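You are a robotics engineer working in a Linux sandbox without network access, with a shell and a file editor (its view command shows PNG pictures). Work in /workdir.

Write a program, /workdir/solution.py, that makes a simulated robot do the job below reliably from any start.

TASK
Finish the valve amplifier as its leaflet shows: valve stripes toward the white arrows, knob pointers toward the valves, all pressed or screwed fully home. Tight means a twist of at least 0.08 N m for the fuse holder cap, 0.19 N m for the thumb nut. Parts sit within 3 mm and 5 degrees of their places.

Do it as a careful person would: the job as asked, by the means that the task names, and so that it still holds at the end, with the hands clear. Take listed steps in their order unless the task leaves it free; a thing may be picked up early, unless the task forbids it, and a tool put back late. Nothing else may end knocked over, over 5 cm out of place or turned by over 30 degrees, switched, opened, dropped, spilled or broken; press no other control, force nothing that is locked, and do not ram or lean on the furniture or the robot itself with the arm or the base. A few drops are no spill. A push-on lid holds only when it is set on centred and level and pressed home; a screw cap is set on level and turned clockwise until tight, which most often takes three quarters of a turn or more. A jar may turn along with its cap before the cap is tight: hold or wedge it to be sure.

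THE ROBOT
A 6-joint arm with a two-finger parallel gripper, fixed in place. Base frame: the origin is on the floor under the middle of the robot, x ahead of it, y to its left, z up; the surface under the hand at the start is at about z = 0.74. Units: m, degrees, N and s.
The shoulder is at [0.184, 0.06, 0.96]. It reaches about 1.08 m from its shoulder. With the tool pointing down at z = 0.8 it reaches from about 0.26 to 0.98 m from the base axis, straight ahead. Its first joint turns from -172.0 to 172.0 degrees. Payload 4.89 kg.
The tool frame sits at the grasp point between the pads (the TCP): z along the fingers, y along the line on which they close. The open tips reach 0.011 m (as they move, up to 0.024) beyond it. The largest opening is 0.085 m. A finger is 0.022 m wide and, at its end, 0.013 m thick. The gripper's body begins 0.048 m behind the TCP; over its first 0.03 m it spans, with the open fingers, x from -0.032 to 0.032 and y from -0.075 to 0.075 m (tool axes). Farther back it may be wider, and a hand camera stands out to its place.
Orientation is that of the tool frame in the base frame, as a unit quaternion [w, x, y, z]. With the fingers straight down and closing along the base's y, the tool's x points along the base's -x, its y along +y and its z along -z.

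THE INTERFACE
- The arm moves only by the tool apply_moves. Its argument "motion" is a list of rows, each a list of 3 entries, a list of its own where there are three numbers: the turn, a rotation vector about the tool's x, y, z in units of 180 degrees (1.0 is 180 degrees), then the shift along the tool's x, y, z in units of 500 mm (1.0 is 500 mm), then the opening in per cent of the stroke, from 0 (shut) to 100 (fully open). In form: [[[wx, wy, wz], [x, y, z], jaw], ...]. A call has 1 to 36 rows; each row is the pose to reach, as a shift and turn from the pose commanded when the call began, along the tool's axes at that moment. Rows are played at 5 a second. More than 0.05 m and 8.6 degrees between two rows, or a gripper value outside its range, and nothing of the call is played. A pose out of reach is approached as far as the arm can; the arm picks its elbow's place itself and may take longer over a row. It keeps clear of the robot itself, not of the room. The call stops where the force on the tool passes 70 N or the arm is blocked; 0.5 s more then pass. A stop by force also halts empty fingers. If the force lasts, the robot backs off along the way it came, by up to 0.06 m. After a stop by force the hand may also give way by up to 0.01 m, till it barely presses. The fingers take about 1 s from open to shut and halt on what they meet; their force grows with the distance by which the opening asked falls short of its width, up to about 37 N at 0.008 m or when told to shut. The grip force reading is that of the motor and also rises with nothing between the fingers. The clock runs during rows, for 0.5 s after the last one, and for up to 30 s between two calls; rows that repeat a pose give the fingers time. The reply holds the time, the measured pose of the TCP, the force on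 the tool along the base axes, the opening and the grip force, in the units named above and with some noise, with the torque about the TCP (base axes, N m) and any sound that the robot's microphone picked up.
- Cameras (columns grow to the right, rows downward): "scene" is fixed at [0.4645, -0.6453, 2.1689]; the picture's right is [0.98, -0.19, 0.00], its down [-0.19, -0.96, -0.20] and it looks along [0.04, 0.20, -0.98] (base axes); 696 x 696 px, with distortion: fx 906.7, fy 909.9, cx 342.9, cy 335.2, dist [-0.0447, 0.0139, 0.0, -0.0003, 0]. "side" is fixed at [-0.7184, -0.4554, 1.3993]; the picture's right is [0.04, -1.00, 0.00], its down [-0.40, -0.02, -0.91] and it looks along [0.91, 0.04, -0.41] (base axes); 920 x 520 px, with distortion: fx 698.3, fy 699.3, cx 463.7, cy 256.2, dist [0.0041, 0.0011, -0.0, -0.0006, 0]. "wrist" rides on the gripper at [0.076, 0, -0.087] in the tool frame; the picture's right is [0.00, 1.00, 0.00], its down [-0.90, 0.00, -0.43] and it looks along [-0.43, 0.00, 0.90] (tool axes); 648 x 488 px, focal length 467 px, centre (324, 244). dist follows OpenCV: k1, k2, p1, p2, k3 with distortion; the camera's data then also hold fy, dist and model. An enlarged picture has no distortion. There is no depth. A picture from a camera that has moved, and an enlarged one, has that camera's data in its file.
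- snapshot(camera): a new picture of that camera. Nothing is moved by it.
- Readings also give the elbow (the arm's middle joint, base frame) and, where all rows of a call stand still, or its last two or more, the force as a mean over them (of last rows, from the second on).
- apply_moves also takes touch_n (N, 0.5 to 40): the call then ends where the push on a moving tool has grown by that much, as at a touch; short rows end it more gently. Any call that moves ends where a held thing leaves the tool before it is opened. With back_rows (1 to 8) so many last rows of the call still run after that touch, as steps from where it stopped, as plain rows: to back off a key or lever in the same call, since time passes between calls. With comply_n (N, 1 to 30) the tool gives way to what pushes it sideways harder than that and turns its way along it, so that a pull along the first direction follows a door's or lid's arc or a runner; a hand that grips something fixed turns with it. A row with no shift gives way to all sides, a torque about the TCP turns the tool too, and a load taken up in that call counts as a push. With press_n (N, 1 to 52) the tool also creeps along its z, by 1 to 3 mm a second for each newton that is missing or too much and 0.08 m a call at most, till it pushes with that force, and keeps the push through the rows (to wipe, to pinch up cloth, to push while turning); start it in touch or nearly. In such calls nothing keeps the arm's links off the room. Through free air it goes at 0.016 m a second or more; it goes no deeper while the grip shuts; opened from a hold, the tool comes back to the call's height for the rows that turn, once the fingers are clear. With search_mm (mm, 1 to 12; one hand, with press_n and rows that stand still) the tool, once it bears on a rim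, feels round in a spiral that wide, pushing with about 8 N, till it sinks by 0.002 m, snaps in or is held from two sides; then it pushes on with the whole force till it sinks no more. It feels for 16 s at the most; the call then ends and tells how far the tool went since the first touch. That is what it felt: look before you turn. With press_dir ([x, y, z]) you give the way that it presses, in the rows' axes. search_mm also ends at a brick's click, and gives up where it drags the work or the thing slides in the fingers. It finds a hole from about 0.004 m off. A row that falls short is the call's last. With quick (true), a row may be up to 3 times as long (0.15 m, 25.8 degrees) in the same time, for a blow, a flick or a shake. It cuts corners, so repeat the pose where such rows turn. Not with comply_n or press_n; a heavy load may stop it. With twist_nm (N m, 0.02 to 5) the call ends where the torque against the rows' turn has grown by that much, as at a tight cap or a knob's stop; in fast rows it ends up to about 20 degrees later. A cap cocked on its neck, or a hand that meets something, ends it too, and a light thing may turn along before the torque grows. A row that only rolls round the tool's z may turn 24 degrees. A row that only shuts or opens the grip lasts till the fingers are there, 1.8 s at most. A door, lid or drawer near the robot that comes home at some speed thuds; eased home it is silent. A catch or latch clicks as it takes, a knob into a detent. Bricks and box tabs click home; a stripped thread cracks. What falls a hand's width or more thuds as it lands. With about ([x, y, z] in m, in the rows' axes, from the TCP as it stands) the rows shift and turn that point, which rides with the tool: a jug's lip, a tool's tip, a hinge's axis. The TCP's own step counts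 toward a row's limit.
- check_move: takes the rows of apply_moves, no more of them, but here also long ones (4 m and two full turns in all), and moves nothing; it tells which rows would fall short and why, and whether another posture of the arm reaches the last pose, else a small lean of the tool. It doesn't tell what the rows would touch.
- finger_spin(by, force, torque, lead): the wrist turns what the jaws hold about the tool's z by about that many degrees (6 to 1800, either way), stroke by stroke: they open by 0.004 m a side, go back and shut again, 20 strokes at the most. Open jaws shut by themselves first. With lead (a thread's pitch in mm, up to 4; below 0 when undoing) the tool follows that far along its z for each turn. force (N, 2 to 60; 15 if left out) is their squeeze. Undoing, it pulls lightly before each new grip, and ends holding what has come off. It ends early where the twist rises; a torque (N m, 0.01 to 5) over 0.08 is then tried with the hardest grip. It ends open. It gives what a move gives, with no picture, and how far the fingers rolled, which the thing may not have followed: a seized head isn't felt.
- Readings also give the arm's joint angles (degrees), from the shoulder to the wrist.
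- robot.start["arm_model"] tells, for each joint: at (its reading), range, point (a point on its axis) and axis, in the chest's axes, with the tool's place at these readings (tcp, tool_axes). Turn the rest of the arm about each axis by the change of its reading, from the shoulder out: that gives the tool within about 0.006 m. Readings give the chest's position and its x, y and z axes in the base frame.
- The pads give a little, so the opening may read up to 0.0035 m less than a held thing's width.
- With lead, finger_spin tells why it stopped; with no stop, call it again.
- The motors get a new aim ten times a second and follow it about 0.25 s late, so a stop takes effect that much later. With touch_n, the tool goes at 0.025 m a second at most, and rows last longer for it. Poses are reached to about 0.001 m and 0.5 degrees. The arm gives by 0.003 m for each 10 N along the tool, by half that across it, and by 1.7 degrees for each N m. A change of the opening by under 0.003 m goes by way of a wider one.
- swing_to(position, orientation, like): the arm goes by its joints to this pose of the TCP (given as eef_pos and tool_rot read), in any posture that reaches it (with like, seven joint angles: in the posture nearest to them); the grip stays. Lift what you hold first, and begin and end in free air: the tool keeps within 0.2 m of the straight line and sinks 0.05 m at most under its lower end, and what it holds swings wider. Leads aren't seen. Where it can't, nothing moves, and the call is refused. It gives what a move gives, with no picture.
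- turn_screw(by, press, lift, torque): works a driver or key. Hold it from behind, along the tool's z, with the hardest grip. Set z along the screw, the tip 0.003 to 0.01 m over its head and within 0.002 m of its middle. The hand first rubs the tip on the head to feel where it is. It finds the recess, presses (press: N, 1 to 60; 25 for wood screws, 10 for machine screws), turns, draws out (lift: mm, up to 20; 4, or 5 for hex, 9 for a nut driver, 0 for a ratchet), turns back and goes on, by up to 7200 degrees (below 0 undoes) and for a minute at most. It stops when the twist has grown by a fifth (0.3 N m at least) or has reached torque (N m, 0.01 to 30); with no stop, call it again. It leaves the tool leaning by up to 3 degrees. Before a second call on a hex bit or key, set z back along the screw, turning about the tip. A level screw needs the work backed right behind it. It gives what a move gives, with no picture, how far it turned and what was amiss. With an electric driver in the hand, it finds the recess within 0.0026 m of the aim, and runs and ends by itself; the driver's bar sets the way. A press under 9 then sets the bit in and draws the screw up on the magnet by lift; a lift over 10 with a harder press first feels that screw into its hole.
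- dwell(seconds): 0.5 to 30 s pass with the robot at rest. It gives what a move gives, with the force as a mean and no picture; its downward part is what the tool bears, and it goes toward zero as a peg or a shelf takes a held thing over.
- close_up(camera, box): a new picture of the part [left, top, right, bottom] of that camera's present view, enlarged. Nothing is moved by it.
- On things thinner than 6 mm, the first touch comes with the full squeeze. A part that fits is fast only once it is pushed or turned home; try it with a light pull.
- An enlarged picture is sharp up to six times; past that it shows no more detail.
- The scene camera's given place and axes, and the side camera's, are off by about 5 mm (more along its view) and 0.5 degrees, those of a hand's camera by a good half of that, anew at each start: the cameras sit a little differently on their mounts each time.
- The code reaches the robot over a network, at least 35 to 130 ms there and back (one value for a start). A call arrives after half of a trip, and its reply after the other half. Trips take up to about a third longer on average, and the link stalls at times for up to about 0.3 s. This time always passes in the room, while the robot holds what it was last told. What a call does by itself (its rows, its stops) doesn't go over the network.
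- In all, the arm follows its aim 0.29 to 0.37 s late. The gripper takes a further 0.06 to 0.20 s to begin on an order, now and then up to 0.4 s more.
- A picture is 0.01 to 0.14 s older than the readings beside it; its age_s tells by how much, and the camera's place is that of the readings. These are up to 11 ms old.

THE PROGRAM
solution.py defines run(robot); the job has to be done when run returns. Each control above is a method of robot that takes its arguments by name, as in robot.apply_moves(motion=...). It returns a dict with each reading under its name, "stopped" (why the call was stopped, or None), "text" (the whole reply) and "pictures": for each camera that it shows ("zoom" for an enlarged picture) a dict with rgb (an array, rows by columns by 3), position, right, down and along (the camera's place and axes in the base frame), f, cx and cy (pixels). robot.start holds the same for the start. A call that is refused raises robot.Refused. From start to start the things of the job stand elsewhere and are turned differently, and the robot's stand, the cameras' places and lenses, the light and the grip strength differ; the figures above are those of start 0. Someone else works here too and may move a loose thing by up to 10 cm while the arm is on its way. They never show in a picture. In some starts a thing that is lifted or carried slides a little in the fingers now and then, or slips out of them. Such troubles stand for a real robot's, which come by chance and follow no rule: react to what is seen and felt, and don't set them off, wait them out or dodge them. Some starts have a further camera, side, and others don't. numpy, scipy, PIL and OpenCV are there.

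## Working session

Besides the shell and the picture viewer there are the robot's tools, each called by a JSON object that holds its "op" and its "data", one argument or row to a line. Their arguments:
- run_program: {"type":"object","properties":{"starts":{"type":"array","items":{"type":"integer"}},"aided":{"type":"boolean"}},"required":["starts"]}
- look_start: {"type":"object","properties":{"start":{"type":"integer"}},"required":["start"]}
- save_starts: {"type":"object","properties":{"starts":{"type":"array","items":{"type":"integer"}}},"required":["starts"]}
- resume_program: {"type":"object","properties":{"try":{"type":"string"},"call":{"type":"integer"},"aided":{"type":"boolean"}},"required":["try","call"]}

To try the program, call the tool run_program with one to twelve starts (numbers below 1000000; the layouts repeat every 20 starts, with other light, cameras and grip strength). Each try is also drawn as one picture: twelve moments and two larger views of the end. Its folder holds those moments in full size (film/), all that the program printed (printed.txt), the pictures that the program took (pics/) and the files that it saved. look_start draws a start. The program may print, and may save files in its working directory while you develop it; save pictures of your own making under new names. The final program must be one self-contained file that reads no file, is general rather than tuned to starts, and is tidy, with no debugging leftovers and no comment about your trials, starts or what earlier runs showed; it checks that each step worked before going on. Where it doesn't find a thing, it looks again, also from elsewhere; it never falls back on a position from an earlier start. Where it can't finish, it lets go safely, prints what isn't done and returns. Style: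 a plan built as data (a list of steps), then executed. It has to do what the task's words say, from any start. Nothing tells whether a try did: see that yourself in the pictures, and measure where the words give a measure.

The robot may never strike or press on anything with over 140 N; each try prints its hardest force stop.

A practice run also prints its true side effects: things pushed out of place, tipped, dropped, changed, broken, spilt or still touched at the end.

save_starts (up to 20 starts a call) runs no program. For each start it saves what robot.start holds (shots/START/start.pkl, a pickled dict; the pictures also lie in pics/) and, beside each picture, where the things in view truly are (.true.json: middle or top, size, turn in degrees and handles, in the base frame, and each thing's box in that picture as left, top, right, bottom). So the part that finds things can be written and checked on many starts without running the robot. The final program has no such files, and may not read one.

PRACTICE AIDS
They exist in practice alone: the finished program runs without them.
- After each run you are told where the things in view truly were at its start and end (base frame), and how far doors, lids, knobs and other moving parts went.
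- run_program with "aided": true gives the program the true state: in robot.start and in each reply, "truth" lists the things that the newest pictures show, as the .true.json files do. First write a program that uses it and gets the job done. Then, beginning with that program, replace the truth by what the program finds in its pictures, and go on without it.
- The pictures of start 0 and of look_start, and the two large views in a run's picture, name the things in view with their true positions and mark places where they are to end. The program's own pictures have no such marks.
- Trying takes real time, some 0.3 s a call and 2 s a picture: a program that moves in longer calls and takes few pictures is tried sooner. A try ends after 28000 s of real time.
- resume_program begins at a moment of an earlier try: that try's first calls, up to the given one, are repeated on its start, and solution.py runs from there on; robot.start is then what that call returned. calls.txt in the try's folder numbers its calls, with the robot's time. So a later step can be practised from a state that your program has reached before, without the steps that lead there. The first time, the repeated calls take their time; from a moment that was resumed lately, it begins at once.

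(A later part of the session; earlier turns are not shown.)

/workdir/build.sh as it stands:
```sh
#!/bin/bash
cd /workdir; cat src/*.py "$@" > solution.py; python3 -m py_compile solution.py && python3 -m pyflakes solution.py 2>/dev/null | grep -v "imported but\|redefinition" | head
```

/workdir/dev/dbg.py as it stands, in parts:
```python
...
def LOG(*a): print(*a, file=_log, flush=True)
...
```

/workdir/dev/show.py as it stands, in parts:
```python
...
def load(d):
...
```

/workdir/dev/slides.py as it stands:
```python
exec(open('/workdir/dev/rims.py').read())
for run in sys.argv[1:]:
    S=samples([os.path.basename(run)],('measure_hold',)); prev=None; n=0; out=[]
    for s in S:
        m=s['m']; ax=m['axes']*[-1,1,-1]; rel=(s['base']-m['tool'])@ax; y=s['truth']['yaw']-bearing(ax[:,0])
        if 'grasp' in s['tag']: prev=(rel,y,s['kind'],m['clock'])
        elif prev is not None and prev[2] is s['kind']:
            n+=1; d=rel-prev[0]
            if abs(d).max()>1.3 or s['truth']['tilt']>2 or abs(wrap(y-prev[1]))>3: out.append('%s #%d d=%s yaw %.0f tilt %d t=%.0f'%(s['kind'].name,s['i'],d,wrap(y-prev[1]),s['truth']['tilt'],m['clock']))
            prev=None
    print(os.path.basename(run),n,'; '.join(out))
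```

{"op": "run_program", "data": {
  "starts": [0,25,27,37,1,2,4,6],
  "aided": true
}}

```text
start 0: the program ran to its end; ended at 2354 s after 1113 calls; force stops 0; side effects: none; picture: runs/019_start0/film.png
truly, at the start (base frame, m): amplifier chassis middle [0.527, -0.407, 0.841], turned -147.0 degrees; fuse middle [0.571, -0.081, 0.76], turned -133.0 degrees; valve guard middle [0.802, -0.134, 0.747], turned -41.0 degrees; short preamp valve middle [0.608, -0.117, 0.785], turned -118.0 degrees; valve shield can middle [0.42, -0.634, 0.782], turned -123.0 degrees; short preamp valve middle [0.69, -0.194, 0.785], turned -153.0 degrees; valve shield can middle [0.386, -0.705, 0.782], turned -139.0 degrees; tall power valve middle [0.649, -0.155, 0.796], turned -158.0 degrees; tall power valve middle [0.771, -0.271, 0.796], turned -123.0 degrees; bulbous rectifier valve middle [0.73, -0.232, 0.802], turned -103.0 degrees; pointer knob middle [0.305, -0.351, 0.749], turned -106.0 degrees; pointer knob middle [0.233, -0.644, 0.749], turned -138.0 degrees; pointer knob middle [0.232, -0.424, 0.749], turned -108.0 degrees; pointer knob middle [0.201, -0.57, 0.749], turned -71.0 degrees; lamp jewel middle [0.288, -0.406, 0.75], turned -127.0 degrees; fuse holder cap middle [0.292, -0.609, 0.755], turned -100.0 degrees
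truly, at the end (base frame, m): amplifier chassis middle [0.527, -0.407, 0.841], turned -147.0 degrees; fuse middle [0.38, -0.43, 0.821], turned -99.0 degrees; valve guard middle [0.525, -0.404, 0.922], turned 33.0 degrees; short preamp valve middle [0.611, -0.346, 0.841], turned -147.0 degrees; valve shield can middle [0.568, -0.375, 0.844], turned 176.0 degrees; short preamp valve middle [0.568, -0.375, 0.842], turned -147.0 degrees; valve shield can middle [0.611, -0.346, 0.844], turned -48.0 degrees; tall power valve middle [0.524, -0.403, 0.853], turned -147.0 degrees; tall power valve middle [0.481, -0.432, 0.853], turned -146.0 degrees; bulbous rectifier valve middle [0.437, -0.46, 0.859], turned -147.0 degrees; pointer knob middle [0.471, -0.37, 0.815], turned -146.0 degrees; pointer knob middle [0.558, -0.313, 0.815], turned -146.0 degrees; pointer knob middle [0.515, -0.341, 0.815], turned -146.0 degrees; pointer knob middle [0.602, -0.284, 0.815], turned -147.0 degrees; lamp jewel middle [0.424, -0.401, 0.812], turned -99.0 degrees; fuse holder cap middle [0.38, -0.43, 0.827], turned 129.0 degrees
short valve: the short valve did not sit right
tall valve: the tall valve did not sit right
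rectifier valve: the rectifier valve did not sit right
shield can: the shield can did not sit right
red knob: the red knob did not sit right
black knob: the black knob did not sit right
lamp jewel: the lamp jewel did not sit right
lamp jewel: the lamp jewel is not where it was seen
fuse: the fuse did not sit right
The amplifier is finished.

start 25: the program ran to its end; ended at 1371 s after 671 calls; force stops 0; side effects: none; picture: runs/019_start25/film.png
truly, at the start (base frame, m): amplifier chassis middle [0.487, -0.402, 0.841], turned -127.0 degrees; fuse middle [0.59, -0.12, 0.76], turned -132.0 degrees; valve guard middle [0.792, -0.144, 0.747], turned -49.0 degrees; short preamp valve middle [0.628, -0.154, 0.785], turned -117.0 degrees; valve shield can middle [0.505, -0.616, 0.782], turned -122.0 degrees; short preamp valve middle [0.712, -0.229, 0.785], turned -152.0 degrees; valve shield can middle [0.403, -0.738, 0.782], turned -143.0 degrees; tall power valve middle [0.67, -0.191, 0.796], turned -157.0 degrees; tall power valve middle [0.796, -0.303, 0.796], turned -122.0 degrees; bulbous rectifier valve middle [0.754, -0.266, 0.802], turned -102.0 degrees; pointer knob middle [0.211, -0.471, 0.749], turned -100.0 degrees; pointer knob middle [0.151, -0.526, 0.749], turned -177.0 degrees; pointer knob middle [0.266, -0.498, 0.749], turned -127.0 degrees; pointer knob middle [0.181, -0.58, 0.749], turned -89.0 degrees; lamp jewel middle [0.394, -0.625, 0.75], turned -144.0 degrees; fuse holder cap middle [0.265, -0.602, 0.755], turned -146.0 degrees
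truly, at the end (base frame, m): amplifier chassis middle [0.487, -0.402, 0.841], turned -127.0 degrees; fuse middle [0.356, -0.473, 0.821], turned -97.0 degrees; valve guard middle [0.482, -0.399, 0.922], turned -127.0 degrees; short preamp valve middle [0.545, -0.316, 0.842], turned -126.0 degrees; valve shield can middle [0.514, -0.357, 0.844], turned -178.0 degrees; short preamp valve middle [0.514, -0.357, 0.842], turned -127.0 degrees; valve shield can middle [0.545, -0.316, 0.844], turned -54.0 degrees; tall power valve middle [0.483, -0.399, 0.853], turned -127.0 degrees; tall power valve middle [0.451, -0.441, 0.853], turned -125.0 degrees; bulbous rectifier valve middle [0.42, -0.482, 0.858], turned -126.0 degrees; pointer knob middle [0.421, -0.386, 0.815], turned -127.0 degrees; pointer knob middle [0.484, -0.302, 0.815], turned -127.0 degrees; pointer knob middle [0.453, -0.344, 0.815], turned -126.0 degrees; pointer knob middle [0.515, -0.261, 0.815], turned -127.0 degrees; lamp jewel middle [0.388, -0.43, 0.812], turned 176.0 degrees; fuse holder cap middle [0.356, -0.473, 0.827], turned 87.0 degrees
The amplifier is finished.

start 27: the program ran to its end; ended at 1415 s after 683 calls; force stops 0; side effects: none; picture: runs/019_start27/film.png
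truly, at the start (base frame, m): amplifier chassis middle [0.5, -0.395, 0.841], turned -147.0 degrees; fuse middle [0.582, -0.114, 0.76], turned -137.0 degrees; valve guard middle [0.798, -0.153, 0.747], turned -53.0 degrees; short preamp valve middle [0.618, -0.152, 0.785], turned -122.0 degrees; valve shield can middle [0.312, -0.645, 0.782], turned -138.0 degrees; short preamp valve middle [0.695, -0.233, 0.785], turned -157.0 degrees; valve shield can middle [0.378, -0.68, 0.782], turned -128.0 degrees; tall power valve middle [0.657, -0.193, 0.796], turned -162.0 degrees; tall power valve middle [0.772, -0.315, 0.796], turned -127.0 degrees; bulbous rectifier valve middle [0.734, -0.274, 0.802], turned -107.0 degrees; pointer knob middle [0.22, -0.462, 0.749], turned -93.0 degrees; pointer knob middle [0.179, -0.54, 0.749], turned -161.0 degrees; pointer knob middle [0.282, -0.523, 0.749], turned -147.0 degrees; pointer knob middle [0.245, -0.579, 0.749], turned -106.0 degrees; lamp jewel middle [0.335, -0.564, 0.75], turned -140.0 degrees; fuse holder cap middle [0.271, -0.616, 0.755], turned -140.0 degrees
truly, at the end (base frame, m): amplifier chassis middle [0.5, -0.395, 0.841], turned -147.0 degrees; fuse middle [0.353, -0.417, 0.821], turned -101.0 degrees; valve guard middle [0.497, -0.391, 0.922], turned 34.0 degrees; short preamp valve middle [0.584, -0.333, 0.842], turned -146.0 degrees; valve shield can middle [0.541, -0.362, 0.844], turned 167.0 degrees; short preamp valve middle [0.541, -0.362, 0.842], turned -146.0 degrees; valve shield can middle [0.584, -0.333, 0.844], turned -38.0 degrees; tall power valve middle [0.497, -0.391, 0.853], turned -147.0 degrees; tall power valve middle [0.454, -0.419, 0.853], turned -146.0 degrees; bulbous rectifier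 valve middle [0.41, -0.448, 0.858], turned -148.0 degrees; pointer knob middle [0.575, -0.272, 0.815], turned -146.0 degrees; pointer knob middle [0.531, -0.3, 0.815], turned -145.0 degrees; pointer knob middle [0.488, -0.329, 0.815], turned -146.0 degrees; pointer knob middle [0.444, -0.357, 0.815], turned -145.0 degrees; lamp jewel middle [0.397, -0.388, 0.812], turned 169.0 degrees; fuse holder cap middle [0.353, -0.417, 0.827], turned 100.0 degrees
The amplifier is finished.

start 37: the program ran to its end; ended at 1425 s after 692 calls; force stops 0; side effects: none; picture: runs/019_start37/film.png
truly, at the start (base frame, m): amplifier chassis middle [0.436, -0.354, 0.841], turned -134.0 degrees; fuse middle [0.556, -0.118, 0.76], turned -138.0 degrees; valve guard middle [0.812, -0.141, 0.747], turned -46.0 degrees; short preamp valve middle [0.59, -0.157, 0.785], turned -123.0 degrees; valve shield can middle [0.389, -0.639, 0.782], turned -121.0 degrees; short preamp valve middle [0.664, -0.241, 0.785], turned -158.0 degrees; valve shield can middle [0.239, -0.683, 0.782], turned -145.0 degrees; tall power valve middle [0.627, -0.199, 0.796], turned -163.0 degrees; tall power valve middle [0.739, -0.325, 0.796], turned -128.0 degrees; bulbous rectifier valve middle [0.701, -0.283, 0.802], turned -108.0 degrees; pointer knob middle [0.201, -0.469, 0.749], turned -136.0 degrees; pointer knob middle [0.198, -0.604, 0.749], turned -131.0 degrees; pointer knob middle [0.249, -0.5, 0.749], turned -139.0 degrees; pointer knob middle [0.207, -0.535, 0.749], turned -98.0 degrees; lamp jewel middle [0.336, -0.58, 0.75], turned -103.0 degrees; fuse holder cap middle [0.284, -0.602, 0.755], turned -125.0 degrees
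truly, at the end (base frame, m): amplifier chassis middle [0.436, -0.354, 0.841], turned -134.0 degrees; valve guard middle [0.433, -0.35, 0.922], turned -133.0 degrees; short preamp valve middle [0.504, -0.275, 0.841], turned -134.0 degrees; valve shield can middle [0.468, -0.313, 0.844], turned -175.0 degrees; short preamp valve middle [0.468, -0.313, 0.842], turned -134.0 degrees; valve shield can middle [0.504, -0.275, 0.844], turned -56.0 degrees; tall power valve middle [0.432, -0.35, 0.853], turned -134.0 degrees; tall power valve middle [0.397, -0.388, 0.853], turned -134.0 degrees; bulbous rectifier valve middle [0.361, -0.425, 0.859], turned -133.0 degrees; pointer knob middle [0.373, -0.33, 0.815], turned -134.0 degrees; pointer knob middle [0.445, -0.254, 0.815], turned -134.0 degrees; pointer knob middle [0.409, -0.292, 0.815], turned -134.0 degrees; pointer knob middle [0.481, -0.217, 0.815], turned -134.0 degrees; lamp jewel middle [0.335, -0.37, 0.812], turned -148.0 degrees; fuse holder cap middle [0.298, -0.409, 0.827], turned 109.0 degrees; thumb nut middle [0.329, -0.459, 0.937], turned -40.0 degrees
The amplifier is finished.

start 1: the program ran to its end; ended at 1418 s after 688 calls; force stops 0; side effects: none; picture: runs/019_start1/film.png
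truly, at the start (base frame, m): amplifier chassis middle [0.479, -0.37, 0.841], turned -128.0 degrees; fuse middle [0.565, -0.114, 0.76], turned -133.0 degrees; valve guard middle [0.808, -0.141, 0.747], turned -49.0 degrees; short preamp valve middle [0.603, -0.15, 0.785], turned -118.0 degrees; valve shield can middle [0.43, -0.686, 0.782], turned -146.0 degrees; short preamp valve middle [0.685, -0.226, 0.785], turned -153.0 degrees; valve shield can middle [0.364, -0.621, 0.782], turned -132.0 degrees; tall power valve middle [0.644, -0.188, 0.796], turned -158.0 degrees; tall power valve middle [0.767, -0.302, 0.796], turned -123.0 degrees; bulbous rectifier valve middle [0.726, -0.264, 0.802], turned -103.0 degrees; pointer knob middle [0.221, -0.425, 0.749], turned -105.0 degrees; pointer knob middle [0.157, -0.521, 0.749], turned -167.0 degrees; pointer knob middle [0.267, -0.531, 0.749], turned -114.0 degrees; pointer knob middle [0.201, -0.488, 0.749], turned -127.0 degrees; lamp jewel middle [0.304, -0.561, 0.75], turned -153.0 degrees; fuse holder cap middle [0.233, -0.629, 0.755], turned -144.0 degrees
truly, at the end (base frame, m): amplifier chassis middle [0.479, -0.37, 0.841], turned -128.0 degrees; fuse middle [0.347, -0.438, 0.821], turned -99.0 degrees; valve guard middle [0.476, -0.367, 0.922], turned -128.0 degrees; short preamp valve middle [0.539, -0.285, 0.842], turned -128.0 degrees; valve shield can middle [0.539, -0.285, 0.844], turned -56.0 degrees; short preamp valve middle [0.507, -0.326, 0.841], turned -129.0 degrees; valve shield can middle [0.507, -0.326, 0.844], turned 173.0 degrees; tall power valve middle [0.475, -0.367, 0.853], turned -128.0 degrees; tall power valve middle [0.443, -0.407, 0.853], turned -128.0 degrees; bulbous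 rectifier valve middle [0.411, -0.448, 0.859], turned -129.0 degrees; pointer knob middle [0.51, -0.229, 0.815], turned -128.0 degrees; pointer knob middle [0.446, -0.311, 0.815], turned -128.0 degrees; pointer knob middle [0.478, -0.27, 0.815], turned -129.0 degrees; pointer knob middle [0.414, -0.352, 0.815], turned -128.0 degrees; lamp jewel middle [0.38, -0.396, 0.812], turned -88.0 degrees; fuse holder cap middle [0.347, -0.438, 0.827], turned 85.0 degrees
The amplifier is finished.

start 2: the program ran to its end; ended at 1420 s after 726 calls; force stops 0; side effects: none; picture: runs/019_start2/film.png
truly, at the start (base frame, m): amplifier chassis middle [0.474, -0.365, 0.841], turned -151.0 degrees; fuse middle [0.659, -0.169, 0.76], turned -134.0 degrees; valve guard middle [0.804, -0.163, 0.747], turned -37.0 degrees; short preamp valve middle [0.696, -0.205, 0.785], turned -119.0 degrees; valve shield can middle [0.398, -0.66, 0.782], turned -134.0 degrees; short preamp valve middle [0.777, -0.283, 0.785], turned -154.0 degrees; valve shield can middle [0.339, -0.711, 0.782], turned -118.0 degrees; tall power valve middle [0.737, -0.244, 0.796], turned -159.0 degrees; tall power valve middle [0.858, -0.36, 0.796], turned -124.0 degrees; bulbous rectifier valve middle [0.817, -0.321, 0.802], turned -104.0 degrees; pointer knob middle [0.219, -0.449, 0.749], turned -126.0 degrees; pointer knob middle [0.176, -0.477, 0.749], turned 171.0 degrees; pointer knob middle [0.266, -0.5, 0.749], turned -149.0 degrees; pointer knob middle [0.169, -0.542, 0.749], turned -108.0 degrees; lamp jewel middle [0.241, -0.536, 0.75], turned -116.0 degrees; fuse holder cap middle [0.28, -0.583, 0.755], turned -122.0 degrees
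truly, at the end (base frame, m): amplifier chassis middle [0.474, -0.365, 0.841], turned -151.0 degrees; fuse middle [0.326, -0.377, 0.821], turned -99.0 degrees; valve guard middle [0.471, -0.36, 0.922], turned 30.0 degrees; short preamp valve middle [0.562, -0.309, 0.842], turned -150.0 degrees; valve shield can middle [0.516, -0.335, 0.844], turned 171.0 degrees; short preamp valve middle [0.516, -0.335, 0.842], turned -151.0 degrees; valve shield can middle [0.562, -0.309, 0.844], turned -5.0 degrees; tall power valve middle [0.471, -0.36, 0.853], turned -151.0 degrees; tall power valve middle [0.426, -0.386, 0.853], turned -150.0 degrees; bulbous rectifier valve middle [0.381, -0.411, 0.859], turned -150.0 degrees; pointer knob middle [0.42, -0.323, 0.815], turned -151.0 degrees; pointer knob middle [0.466, -0.298, 0.815], turned -150.0 degrees; pointer knob middle [0.511, -0.272, 0.815], turned -150.0 degrees; pointer knob middle [0.556, -0.247, 0.815], turned -150.0 degrees; lamp jewel middle [0.372, -0.351, 0.812], turned -91.0 degrees; fuse holder cap middle [0.325, -0.377, 0.827], turned 106.0 degrees
The amplifier is finished.

start 4: the program ran to its end; ended at 1498 s after 740 calls; force stops 0; side effects: none; picture: runs/019_start4/film.png
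truly, at the start (base frame, m): amplifier chassis middle [0.541, -0.396, 0.841], turned -135.0 degrees; fuse middle [0.596, -0.121, 0.76], turned -134.0 degrees; valve guard middle [0.779, -0.186, 0.747], turned -46.0 degrees; short preamp valve middle [0.634, -0.158, 0.785], turned -119.0 degrees; valve shield can middle [0.409, -0.658, 0.782], turned -145.0 degrees; short preamp valve middle [0.714, -0.236, 0.785], turned -154.0 degrees; valve shield can middle [0.396, -0.738, 0.782], turned -101.0 degrees; tall power valve middle [0.674, -0.197, 0.796], turned -159.0 degrees; tall power valve middle [0.794, -0.314, 0.796], turned -124.0 degrees; bulbous rectifier valve middle [0.754, -0.275, 0.802], turned -104.0 degrees; pointer knob middle [0.333, -0.405, 0.749], turned -88.0 degrees; pointer knob middle [0.349, -0.508, 0.749], turned -145.0 degrees; pointer knob middle [0.244, -0.42, 0.749], turned -155.0 degrees; pointer knob middle [0.216, -0.491, 0.749], turned -124.0 degrees; lamp jewel middle [0.287, -0.581, 0.75], turned -160.0 degrees; fuse holder cap middle [0.241, -0.645, 0.755], turned -155.0 degrees
truly, at the end (base frame, m): amplifier chassis middle [0.541, -0.396, 0.841], turned -135.0 degrees; fuse middle [0.402, -0.447, 0.821], turned -99.0 degrees; valve guard middle [0.537, -0.392, 0.922], turned -135.0 degrees; short preamp valve middle [0.611, -0.319, 0.841], turned -136.0 degrees; valve shield can middle [0.574, -0.356, 0.844], turned 159.0 degrees; short preamp valve middle [0.574, -0.356, 0.842], turned -135.0 degrees; valve shield can middle [0.611, -0.319, 0.844], turned -11.0 degrees; tall power valve middle [0.537, -0.393, 0.853], turned -135.0 degrees; tall power valve middle [0.501, -0.429, 0.853], turned -134.0 degrees; bulbous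 rectifier valve middle [0.464, -0.466, 0.859], turned -134.0 degrees; pointer knob middle [0.479, -0.371, 0.815], turned -135.0 degrees; pointer knob middle [0.516, -0.334, 0.815], turned -135.0 degrees; pointer knob middle [0.552, -0.297, 0.815], turned -135.0 degrees; pointer knob middle [0.589, -0.26, 0.815], turned -135.0 degrees; lamp jewel middle [0.439, -0.41, 0.812], turned -134.0 degrees; fuse holder cap middle [0.402, -0.448, 0.827], turned 78.0 degrees
The amplifier is finished.

start 6: the program ran to its end; ended at 1418 s after 716 calls; force stops 0; side effects: none; picture: runs/019_start6/film.png
truly, at the start (base frame, m): amplifier chassis middle [0.456, -0.344, 0.841], turned -133.0 degrees; fuse middle [0.627, -0.123, 0.76], turned -137.0 degrees; valve guard middle [0.762, -0.118, 0.747], turned -43.0 degrees; short preamp valve middle [0.663, -0.161, 0.785], turned -122.0 degrees; valve shield can middle [0.318, -0.653, 0.782], turned -146.0 degrees; short preamp valve middle [0.739, -0.243, 0.785], turned -157.0 degrees; valve shield can middle [0.33, -0.744, 0.782], turned -160.0 degrees; tall power valve middle [0.701, -0.202, 0.796], turned -162.0 degrees; tall power valve middle [0.816, -0.324, 0.796], turned -127.0 degrees; bulbous rectifier valve middle [0.778, -0.283, 0.802], turned -107.0 degrees; pointer knob middle [0.218, -0.426, 0.749], turned -93.0 degrees; pointer knob middle [0.267, -0.469, 0.749], turned 160.0 degrees; pointer knob middle [0.305, -0.511, 0.749], turned -115.0 degrees; pointer knob middle [0.2, -0.542, 0.749], turned -113.0 degrees; lamp jewel middle [0.293, -0.561, 0.75], turned -137.0 degrees; fuse holder cap middle [0.374, -0.562, 0.755], turned -129.0 degrees
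truly, at the end (base frame, m): amplifier chassis middle [0.456, -0.344, 0.841], turned -134.0 degrees; fuse middle [0.318, -0.398, 0.821], turned -102.0 degrees; valve guard middle [0.453, -0.339, 0.922], turned -134.0 degrees; short preamp valve middle [0.524, -0.265, 0.842], turned -133.0 degrees; valve shield can middle [0.524, -0.265, 0.844], turned -57.0 degrees; short preamp valve middle [0.488, -0.302, 0.842], turned -134.0 degrees; valve shield can middle [0.488, -0.302, 0.844], turned 145.0 degrees; tall power valve middle [0.453, -0.34, 0.853], turned -133.0 degrees; tall power valve middle [0.417, -0.378, 0.853], turned -133.0 degrees; bulbous rectifier valve middle [0.381, -0.415, 0.859], turned -133.0 degrees; pointer knob middle [0.393, -0.32, 0.815], turned -134.0 degrees; pointer knob middle [0.429, -0.282, 0.815], turned -134.0 degrees; pointer knob middle [0.465, -0.244, 0.815], turned -133.0 degrees; pointer knob middle [0.501, -0.207, 0.815], turned -134.0 degrees; lamp jewel middle [0.355, -0.36, 0.812], turned -112.0 degrees; fuse holder cap middle [0.318, -0.399, 0.827], turned 37.0 degrees
The amplifier is finished.
```

```bash
cd /workdir && python3 dev/slides.py runs/019_* 2>&1 | tail -60; grep -h "!!" runs/019_*/log.txt
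```

```text
019_start0 22 short valve #43 d=[ 1.5 -0.1  1. ] yaw 3 tilt 1 t=296; tall valve #49 d=[ 0.1  0.8 -3.2] yaw -0 tilt 1 t=352; lamp jewel #161 d=[-0.6  0.2  1.7] yaw 3 tilt 0 t=1303
019_start1 14 
019_start2 14 
019_start25 14 
019_start27 14 red knob #62 d=[-0.  -0.  -1.4] yaw 0 tilt 0 t=453
019_start37 14 short valve #26 d=[ 0.4  1.5 -0.6] yaw -0 tilt 0 t=150
019_start4 14 
019_start6 14 
  * !! the short valve did not sit right
  * !! the tall valve did not sit right
  * !! the rectifier valve did not sit right
  * !! the shield can did not sit right
  * !! the red knob did not sit right
  * !! the black knob did not sit right
  * !! the lamp jewel did not sit right
  * !! the lamp jewel is not where it was seen
  * !! the fuse did not sit right
```

View /workdir/runs/019_start25/film.png

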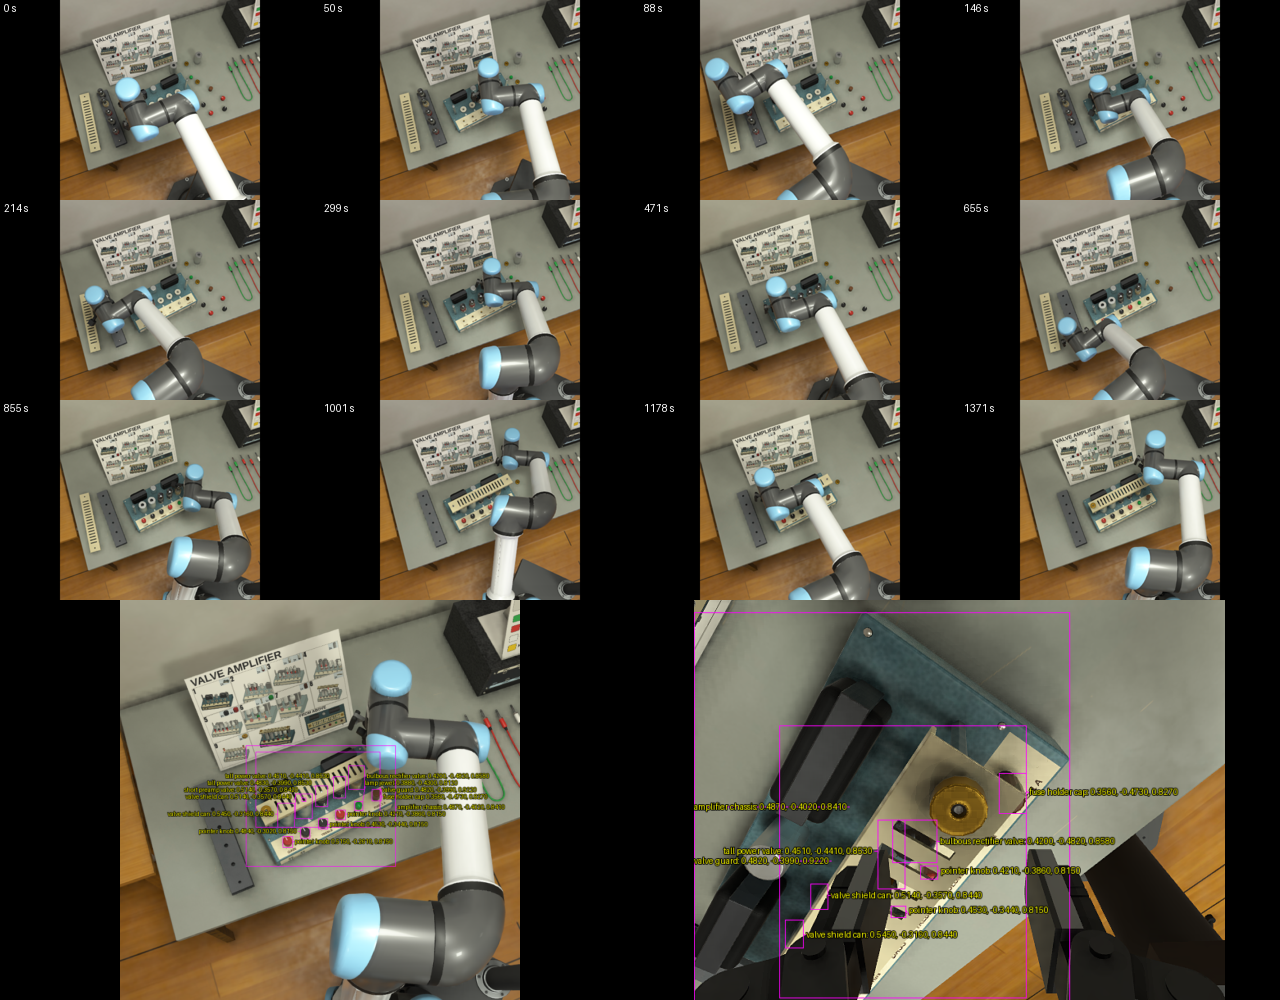

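```bash
cd /workdir && grep -l "left the tool\|thud" runs/*/log.txt runs/*/printed.txt 2>/dev/null; for f in $(grep -l "left the tool\|thud" runs/*/log.txt); do echo == $f; grep -n -B4 -A3 "left the tool\|thud" $f | cut -c1-260 | head -40; done
```

```text
runs/014_start9/log.txt
runs/015_start0/log.txt
runs/015_start6/log.txt
runs/016_start0/log.txt
runs/014_start9/printed.txt
== runs/014_start9/log.txt
353-set_jaw<grasp<take t 627.5 [206.3 178.6  28.9] h -0.3 F [-0.1  0.   1. ] Tz 0.02 w 26.0 28.9 
354-  # picture 71 look_at<measure_hold<grasp<take
355-  * hold thumb nut 0.58 [ -0.   -0.  -28.9] [0.3 0.1 0. ]
356-move<grasp<take t 629.2 [207.3 178.   49.5] h -0.3 F [ 0.   0.7 -0.9] Tz -0.02 w 26.0 28.7 
357:travel<go<bring t 632.5 [150.   -2.5 247.3] h -0.3 F [0.5 0.5 0.4] Tz 0.04 w 0.2 23.4 ['heard: thud', 'stopped in row 13: the held thing left the tool; the commanded pose is now the measured one']
358-Traceback (most recent call last):
359-  File "solution.py", line 1331, in run
360-    home, heading = f.bring(post, bench.back)
--
366-    self.arm.travel(place, heading, lean, self.table + self.level, ease)
367-    ~~~~~~~~~~~~~~~^^^^^^^^^^^^^^^^^^^^^^^^^^^^^^^^^^^^^^^^^^^^^^^^^^^^^
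368-  File "solution.py", line 794, in travel
369-    raise Trouble('the arm was stopped on its way: ' + self.stopped)
370:<run_path>.Trouble: the arm was stopped on its way: stopped in row 13: the held thing left the tool; the commanded pose is now the measured one
371-
== runs/015_start0/log.txt
949-feel<set_guard t 1345.4 [-381.6  -72.9   22.8] h 15.4 F [ 0.1  0.3 -0.1] Tz 0.02 w 66.3 0.1 
950-settle<set_guard t 1346.4 [-381.   -72.1   22.9] h 15.4 F [ 0.9  0.1 -1.4] Tz 0.01 w 66.3 0.0 
951-set_jaw<set_guard t 1348.2 [-380.9  -72.    23. ] h 15.2 F [0. 0. 0.] Tz -0.04 w 54.1 35.8 
952-move<set_guard t 1350.3 [-381.8  -73.    52.8] h 15.2 F [ 0.4 -0.3 -1.7] Tz 0.0 w 54.1 36.5 
953:travel<go<set_guard t 1354.2 [-53.1 -10.3 299.2] h 80.1 F [0.4 1.4 1.2] Tz 0.0 w 28.6 0.9 ['stopped in row 17: the held thing left the tool; the commanded pose is now the measured one']
954-!! SLIP set_guard 
955:set_jaw t 1356.0 [-57.2 -10.9 299. ] h 79.3 F [0.1 0.5 0.6] Tz -0.01 w 60.1 0.0 ['heard: thud']
956-move t 1358.6 [-56.8  -9.7 329.4] h 79.3 F [-0.4 -0.3 -0.9] Tz -0.01 w 60.1 0.1 
957-travel<go<see t 1362.4 [ -63.2 -110.3  358.2] h -0.9 F [-0.1  0.1  0.5] Tz -0.03 w 60.1 0.1 
958-  # picture 100 see<_run_code
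--
1021-PROBE<screw_nut t 1618.7 [-149.9   -0.5  223.8] h 22.0 F [-0.4  0.2 -1.6] Tz 0.29 w 25.4 36.7 
1022-PROBE<screw_nut t 1620.1 [-149.9   -0.5  223.8] h 20.7 F [-0.1  0.3  0.3] Tz 0.3 w 25.4 36.6 
1023-PROBE<screw_nut t 1621.5 [-149.9   -0.5  223.8] h 19.7 F [ 0.2 -0.1 -0.1] Tz 0.27 w 25.9 36.8 
1024-  # picture 111 look_at<PROBE<screw_nut
1025:  * probe thumb nut 3 [ 0.4  1.2  2.1  3.6  4.4  5.3  6.5  7.4  8.3  9.3 10.6 11.6] [29. 45. 48. 36. 42. 37. 36. 35. 36. 29. 30. 27.] heard: thud [(0.833, 37.0)]
1026-set_jaw<let_go<screw_nut t 1623.2 [-149.3    0.2  223.7] h 19.2 F [-0.4 -0.3  0.1] Tz 0.0 w 37.7 0.0 
1027-move<screw_nut t 1626.2 [-149.4    0.5  253.9] h 19.2 F [0.  0.2 0.2] Tz -0.05 w 37.7 0.0 
1028-  # picture 112 look_at<inspect<screw_nut
--
1070-PROBE<screw_nut t 1867.8 [149.8  -0.5 220.3] h -32.4 F [ 0.4 -0.5 -0.5] Tz 0.32 w 25.4 36.8 
1071-PROBE<screw_nut t 1869.2 [149.7  -0.6 220.3] h -33.5 F [ 0.6  0.2 -0.3] Tz 0.29 w 25.9 36.7 
1072-PROBE<screw_nut t 1870.6 [149.7  -0.6 220.3] h -34.5 F [0.1 0.6 0.5] Tz 0.29 w 25.9 36.7 
1073-  # picture 118 look_at<PROBE<screw_nut
1074:  * probe thumb nut 4 [ 0.3  1.1  2.   3.5  4.3  5.2  6.2  7.2  8.2  9.2 10.3 11.4] [30. 45. 43. 37. 35. 30. 32. 34. 34. 32. 29. 29.] heard: thud [(0.833, 37.0)]
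1075-set_jaw<let_go<screw_nut t 1872.2 [149.7  -0.6 220.3] h -35.1 F [-0.4 -0.4  0.3] Tz 0.01 w 37.5 0.1 
1076-move<screw_nut t 1875.2 [150.   -1.3 250.6] h -35.1 F [ 0.2  0.2 -0.5] Tz 0.03 w 37.5 0.1 
1077-  # picture 119 look_at<inspect<screw_nut
== runs/015_start6/log.txt
563-feel<set_on<screw_cap t 661.6 [134.6 -56.9 138.6] h -132.6 F [0.5 0.2 1.7] Tz -0.01 w 22.0 31.1 ["stopped in row 9: the force on the tool changed by as much as was asked; the commanded pose now lies on the row's line, as far alo"]
564-feel<set_on<screw_cap t 662.8 [135.  -58.1 139.1] h -132.6 F [ 0.8 -0.3  1.7] Tz 0.0 w 22.0 30.8 ["stopped in row 3: the force on the tool changed by as much as was asked; the commanded pose now lies on the row's line, as far alo"]
565-  * set on fuse holder cap 21.60
566-screw_cap t 665.5 [137.2 -58.2 138.7] h -170.0 F [ 0.1 -0.9  0.2] Tz -0.02 w 22.0 31.1 
567:set_jaw<screw_cap t 666.8 [135.8 -58.5 138.3] h -170.0 F [-0.4 -0.2 -0.4] Tz -0.03 w 29.6 0.2 ['heard: thud']
568:move<screw_cap t 668.4 [137.  -58.1 138.6] h -132.6 F [1.  0.4 0.3] Tz 0.01 w 29.6 0.1 ['heard: thud']
569-settle<screw_cap t 669.3 [136.3 -57.2 138.3] h -132.7 F [-0.5  0.4  1. ] Tz -0.02 w 29.6 0.1 
570-settle<screw_cap t 670.2 [135.6 -58.4 138.4] h -132.7 F [-0.6  0.9  0.4] Tz -0.02 w 29.6 0.1 
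571-settle<screw_cap t 671.0 [135.5 -57.  138.4] h -132.7 F [-0.3  0.8 -0.1] Tz 0.0 w 29.6 0.0 
--
946-PROBE<screw_nut t 1456.8 [-149.9   -0.2  223.4] h -32.2 F [-0.3 -0.2  1.2] Tz 0.27 w 25.5 30.9 
947-PROBE<screw_nut t 1458.0 [-149.9   -0.2  223.4] h -33.3 F [-1.2  0.8 -0.7] Tz 0.31 w 25.5 31.3 
948-PROBE<screw_nut t 1459.3 [-149.9   -0.2  223.4] h -34.4 F [ 0.2 -1.1 -0.2] Tz 0.27 w 25.5 30.5 
949-  # picture 109 look_at<PROBE<screw_nut
950:  * probe thumb nut 4 [ 0.2  1.2  2.1  3.   4.1  5.2  6.3  7.2  8.2  9.1 10.2 11.3] [19. 29. 27. 37. 29. 27. 29. 33. 33. 27. 31. 27.] heard: thudheard: thud [(0.015, 118.0)]
951-set_jaw<let_go<screw_nut t 1461.0 [-149.9   -0.3  223.4] h -35.1 F [-0.4  0.4 -0.1] Tz 0.01 w 37.5 0.1 
952-move<screw_nut t 1463.8 [-149.9   -0.6  253.8] h -35.1 F [-0.2 -0.4  0.4] Tz 0.02 w 37.5 0.0 
953-  # picture 110 look_at<inspect<screw_nut
--
996-PROBE<screw_nut t 1682.4 [150.1   0.  222.1] h -47.1 F [ 1.  -0.5 -0.6] Tz 0.37 w 25.8 30.7 
997-PROBE<screw_nut t 1683.7 [150.1   0.  222.1] h -48.3 F [-0.5  0.1  0.8] Tz 0.24 w 25.8 30.9 
998-PROBE<screw_nut t 1685.0 [150.1   0.  222. ] h -48.9 F [0.3 0.1 0.6] Tz 0.21 w 25.8 31.2 
999-  # picture 116 look_at<PROBE<screw_nut
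1000:  * probe thumb nut 4 [ 0.6  1.7  2.6  3.7  4.7  5.4  6.5  7.6  8.8  9.7 10.9 11.5] [20. 15. 24. 33. 22. 43. 35. 20. 27. 37. 24. 21.] heard: thudheard: thud [(0.015, 118.0)]
1001-set_jaw<let_go<screw_nut t 1686.4 [150.1   0.  222. ] h -49.5 F [-0.4  0.6 -0.8] Tz -0.02 w 37.7 0.1 
1002-move<screw_nut t 1689.2 [149.8  -0.3 253.1] h -49.5 F [ 0.3 -0.5  0. ] Tz -0.02 w 37.7 0.1 
1003-  # picture 117 look_at<inspect<screw_nut
== runs/016_start0/log.txt
778-travel<go<see t 1214.3 [ 34.9   1.9 364.4] h 29.9 F [ 0.3  0.5 -2.1] Tz -0.01 w 54.3 36.9 
779-  # picture 101 see<see_from<check_chassis<set_on
780-  * panel 0.39 [ 0.3 -0.   0. ]
781-  * chassis anew 0.12 [48.6  2.4  0. ] 1.35
782:travel<go<see t 1223.6 [-11.    0.4 363.4] h -9.8 F [0.  0.5 0. ] Tz 0.04 w 13.2 0.8 ['heard: thud', 'stopped in row 8: the held thing left the tool; the commanded pose is now the measured one']
783-!! SLIP lay_on valve guard
784:set_jaw t 1225.4 [-10.2   1.2 363. ] h -9.5 F [-0.2  0.3  0.2] Tz 0.01 w 60.0 0.0 ['heard: thud, thud']
785-move t 1228.2 [-10.2   1.  392.8] h -9.5 F [ 0.2  0.  -0.3] Tz 0.01 w 60.0 0.1 
786-== screw_on thumb nut
787-travel<go<take t 1231.7 [347.6 109.3 252.8] h 0.5 F [-0.2  0.6 -0.6] Tz 0.01 w 38.4 0.0 
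```

```bash
cd /workdir && cat dev/slides.py; for d in runs/01[1-7]_*; do python3 dev/slides.py $d 2>&1 | tail -1 | cut -c1-300; done
```

```text
exec(open('/workdir/dev/rims.py').read())
for run in sys.argv[1:]:
    S=samples([os.path.basename(run)],('measure_hold',)); prev=None; n=0; out=[]
    for s in S:
        m=s['m']; ax=m['axes']*[-1,1,-1]; rel=(s['base']-m['tool'])@ax; y=s['truth']['yaw']-bearing(ax[:,0])
        if 'grasp' in s['tag']: prev=(rel,y,s['kind'],m['clock'])
        elif prev is not None and prev[2] is s['kind']:
            n+=1; d=rel-prev[0]
            if abs(d).max()>1.3 or s['truth']['tilt']>2 or abs(wrap(y-prev[1]))>3: out.append('%s #%d d=%s yaw %.0f tilt %d t=%.0f'%(s['kind'].name,s['i'],d,wrap(y-prev[1]),s['truth']['tilt'],m['clock']))
            prev=None
    print(os.path.basename(run),n,'; '.join(out))
011_start0 0 
011_start1 0 
011_start2 0 
011_start4 0 
012_start12 0 
012_start13 0 
012_start16 0 
012_start18 0 
012_start2 0 
012_start5 0 
012_start7 0 
012_start9 0 
013_start12 13 
013_start3 13 red knob #62 d=[-0.   0.1 -0.8] yaw -1 tilt 3 t=418; red knob #74 d=[-0.4  0.  -1.5] yaw -2 tilt 0 t=497; lamp jewel #80 d=[ 0.4 -0.4  0.2] yaw 8 tilt 0 t=532
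013_start5 10 
013_start7 8 
014_start3 2 fuse #18 d=[-0.   0.9  0.2] yaw 6 tilt 4 t=92
014_start9 2 
015_start0 14 shield can #55 d=[ -0.6   0.6 -13.7] yaw 1 tilt 0 t=379; red knob #61 d=[ 1.4 -0.3 -1.6] yaw -2 tilt 0 t=434
015_start1 13 
015_start10 13 tall valve #31 d=[1.  0.3 3.9] yaw -1 tilt 2 t=182
015_start2 14 shield can #55 d=[-1.4 -0.2 -0.5] yaw 1 tilt 0 t=360; fuse holder cap #101 d=[1.7 0.1 1.8] yaw -0 tilt 7 t=647
015_start4 13 
015_start6 14 fuse holder cap #99 d=[-1.5 -0.   1.9] yaw -1 tilt 10 t=654
015_start8 13 
015_start9 14 tall valve #31 d=[0.2 0.5 3. ] yaw 0 tilt 1 t=186
016_start0 10 tall valve #26 d=[0.4 0.  0.3] yaw 9 tilt 0 t=160; lamp jewel #71 d=[-0.2 -0.2  1.4] yaw 2 tilt 0 t=600
016_start1 9 
016_start10 10 rectifier valve #35 d=[ 1.2  0.6 -2.6] yaw -3 tilt 1 t=215; lamp jewel #66 d=[0.4 0.2 0.6] yaw -4 tilt 0 t=529; fuse #71 d=[ 0.4 -0.1  0.1] yaw 24 tilt 0 t=574; fuse holder cap #77 d=[-0.4  0.2  1.9] yaw 1 tilt 0 t=622
016_start4 9 
017_start0 4 
017_start23 14 short valve #20 d=[ 1.9 -0.3  0.2] yaw 1 tilt 1 t=106; shield can #56 d=[-0.3 -0.3 -0.2] yaw 4 tilt 0 t=420
017_start25 14 
017_start27 3 
017_start31 14 tall valve #38 d=[ 0.   0.  -2.9] yaw -0 tilt 1 t=250
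017_start32 14 
017_start34 13 
017_start35 14 fuse holder cap #100 d=[-0.8  0.3  2.3] yaw 12 tilt 0 t=710
017_start37 9 
017_start39 14 tall valve #32 d=[-0.8  1.3  0.1] yaw -0 tilt 0 t=203
```

```bash
cd /workdir && grep -h "!!" runs/01[3-9]_*/log.txt | sort | uniq -c | sort -rn | head -30; cat > dev/moved.py <<'EOF'
import sys,os,glob,pickle,numpy as np
def metas(d):
    with open(d+'/meta.pks','rb') as f:
        while True:
            try: m=pickle.load(f)
            except Exception: break
            m.pop('png'); yield m
for d in sys.argv[1:]:
    if not os.path.exists(d+'/meta.pks'): continue
    seen={}
    for i,m in enumerate(metas(d)):
        for t in m['truth'] or []:
            if t['foot_top_z'][0]<0.762:
                key=t['name']; p=np.array(t['centre'][:2])*1000
                L=seen.setdefault(key,[])
                if not any(np.hypot(*(p-q[0]))<4 for q in L): L.append((p,i,m['clock']))
    n={'pointer knob':4,'valve shield can':2,'thumb nut':2,'short preamp valve':2,'tall power valve':2}
    for k,L in seen.items():
        if len(L)>n.get(k,1): print(os.path.basename(d),k,[(p.round(),i,round(c)) for p,i,c in L])
EOF
python3 dev/moved.py runs/01[1-9]_*
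```

```text
     11 !! TROUBLE the chassis was not found again
     11   * !! the tall valve is not where it was seen
      6 !! TROUBLE there is no room to take the shield can
      6   * !! the thumb nut did not go in
      6   * !! the fingers met something beside the black knob
      5 !! TROUBLE the rectifier valve does not sit straight in the fingers
      4 !! TROUBLE there is no room to take the thumb nut
      3 !! TROUBLE the fuse holder cap is not where it was seen
      2 !! TROUBLE no thumb nut was found
      2   * !! the tall valve did not sit right
      2   * !! the short valve did not sit right
      1 !! truth [('fuse', array([124.3, -11.2,  64.6]), 90), ('valve guard', array([ -28.5, -592.9, -692.4]), 23), ('fuse holder cap', array([134.5, -53.8,  92.6]), 90)]
      1 !! TROUBLE the thumb nut is not where it was seen
      1 !! TROUBLE the red knob is not where it was seen
      1 !! TROUBLE the lamp jewel is not where it was seen
      1 !! TROUBLE the black knob is not where it was seen
      1 !! SLIP set_guard 
      1 !! SLIP lay_on valve guard
      1   * !! the shield can did not sit right
      1   * !! the red knob did not sit right
      1   * !! the rectifier valve did not sit right
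      1   * !! the lamp jewel is not where it was seen
      1   * !! the lamp jewel did not sit right
      1   * !! the fuse did not sit right
      1   * !! the fingers missed the tall valve
      1   * !! the black knob is not where it was seen
      1   * !! the black knob did not sit right
      1   * !! no tall valve was found
013_start5 pointer knob [(array([ 211., -471.]), 0, 9), (array([ 151., -526.]), 0, 9), (array([ 266., -498.]), 0, 9), (array([ 181., -580.]), 0, 9), (array([ 145., -529.]), 71, 470)]
013_start7 pointer knob [(array([ 220., -462.]), 0, 9), (array([ 179., -540.]), 0, 9), (array([ 282., -523.]), 0, 9), (array([ 245., -579.]), 0, 9), (array([ 219., -456.]), 59, 412)]
015_start0 valve guard [(array([ 802., -134.]), 0, 12), (array([223., 108.]), 100, 1362), (array([266., 164.]), 111, 1622)]
015_start10 pointer knob [(array([ 282., -443.]), 0, 12), (array([ 217., -492.]), 0, 12), (array([ 399., -554.]), 0, 12), (array([ 302., -503.]), 0, 12), (array([ 281., -695.]), 60, 418), (array([ 187., -665.]), 61, 425)]
015_start2 lamp jewel [(array([ 241., -536.]), 0, 12), (array([ 221., -462.]), 82, 538)]
015_start6 pointer knob [(array([ 218., -426.]), 0, 12), (array([ 267., -469.]), 0, 12), (array([ 305., -511.]), 0, 12), (array([ 200., -542.]), 0, 12), (array([ 323., -699.]), 66, 444)]
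015_start6 fuse holder cap [(array([ 374., -562.]), 0, 12), (array([  40., -551.]), 100, 1182)]
015_start8 pointer knob [(array([ 252., -465.]), 0, 12), (array([ 202., -612.]), 0, 12), (array([ 350., -590.]), 0, 12), (array([ 175., -538.]), 0, 12), (array([ 189., -577.]), 78, 543)]
015_start9 pointer knob [(array([ 225., -489.]), 0, 11), (array([ 247., -439.]), 0, 11), (array([ 285., -407.]), 0, 11), (array([ 264., -635.]), 0, 11), (array([ 370., -757.]), 66, 475)]
016_start0 valve guard [(array([ 802., -134.]), 0, 12), (array([234., 275.]), 102, 1232)]
016_start0 bulbous rectifier valve [(array([ 730., -232.]), 0, 12), (array([ 734., -232.]), 35, 309)]
016_start0 pointer knob [(array([ 305., -351.]), 0, 12), (array([ 233., -644.]), 0, 12), (array([ 232., -424.]), 0, 12), (array([ 201., -570.]), 0, 12), (array([ 244., -589.]), 57, 517)]
017_start23 pointer knob [(array([ 522., -631.]), 0, 12), (array([ 394., -524.]), 0, 12), (array([ 440., -591.]), 0, 12), (array([ 414., -659.]), 0, 12), (array([ 479., -543.]), 65, 495)]
017_start39 pointer knob [(array([ 235., -485.]), 0, 12), (array([ 185., -507.]), 0, 12), (array([ 311., -514.]), 0, 12), (array([ 280., -605.]), 0, 12), (array([ 429., -729.]), 67, 506)]
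019_start0 lamp jewel [(array([ 288., -406.]), 0, 12), (array([ 325., -361.]), 169, 1371)]
019_start37 pointer knob [(array([ 201., -469.]), 0, 11), (array([ 198., -604.]), 0, 11), (array([ 249., -500.]), 0, 11), (array([ 207., -535.]), 0, 11), (array([ 239., -684.]), 73, 529)]
```

```bash
cd /workdir && cat > dev/x_plain.py <<'EOF'

def FORCE(kind): return False
_run = run
def run(robot):
    try: _run(robot)
    except Exception as e: LOG(traceback.format_exc()); print('failed', repr(e))
EOF
./build.sh dev/dbg.py dev/x_plain.py
```

```text
(no output)
```

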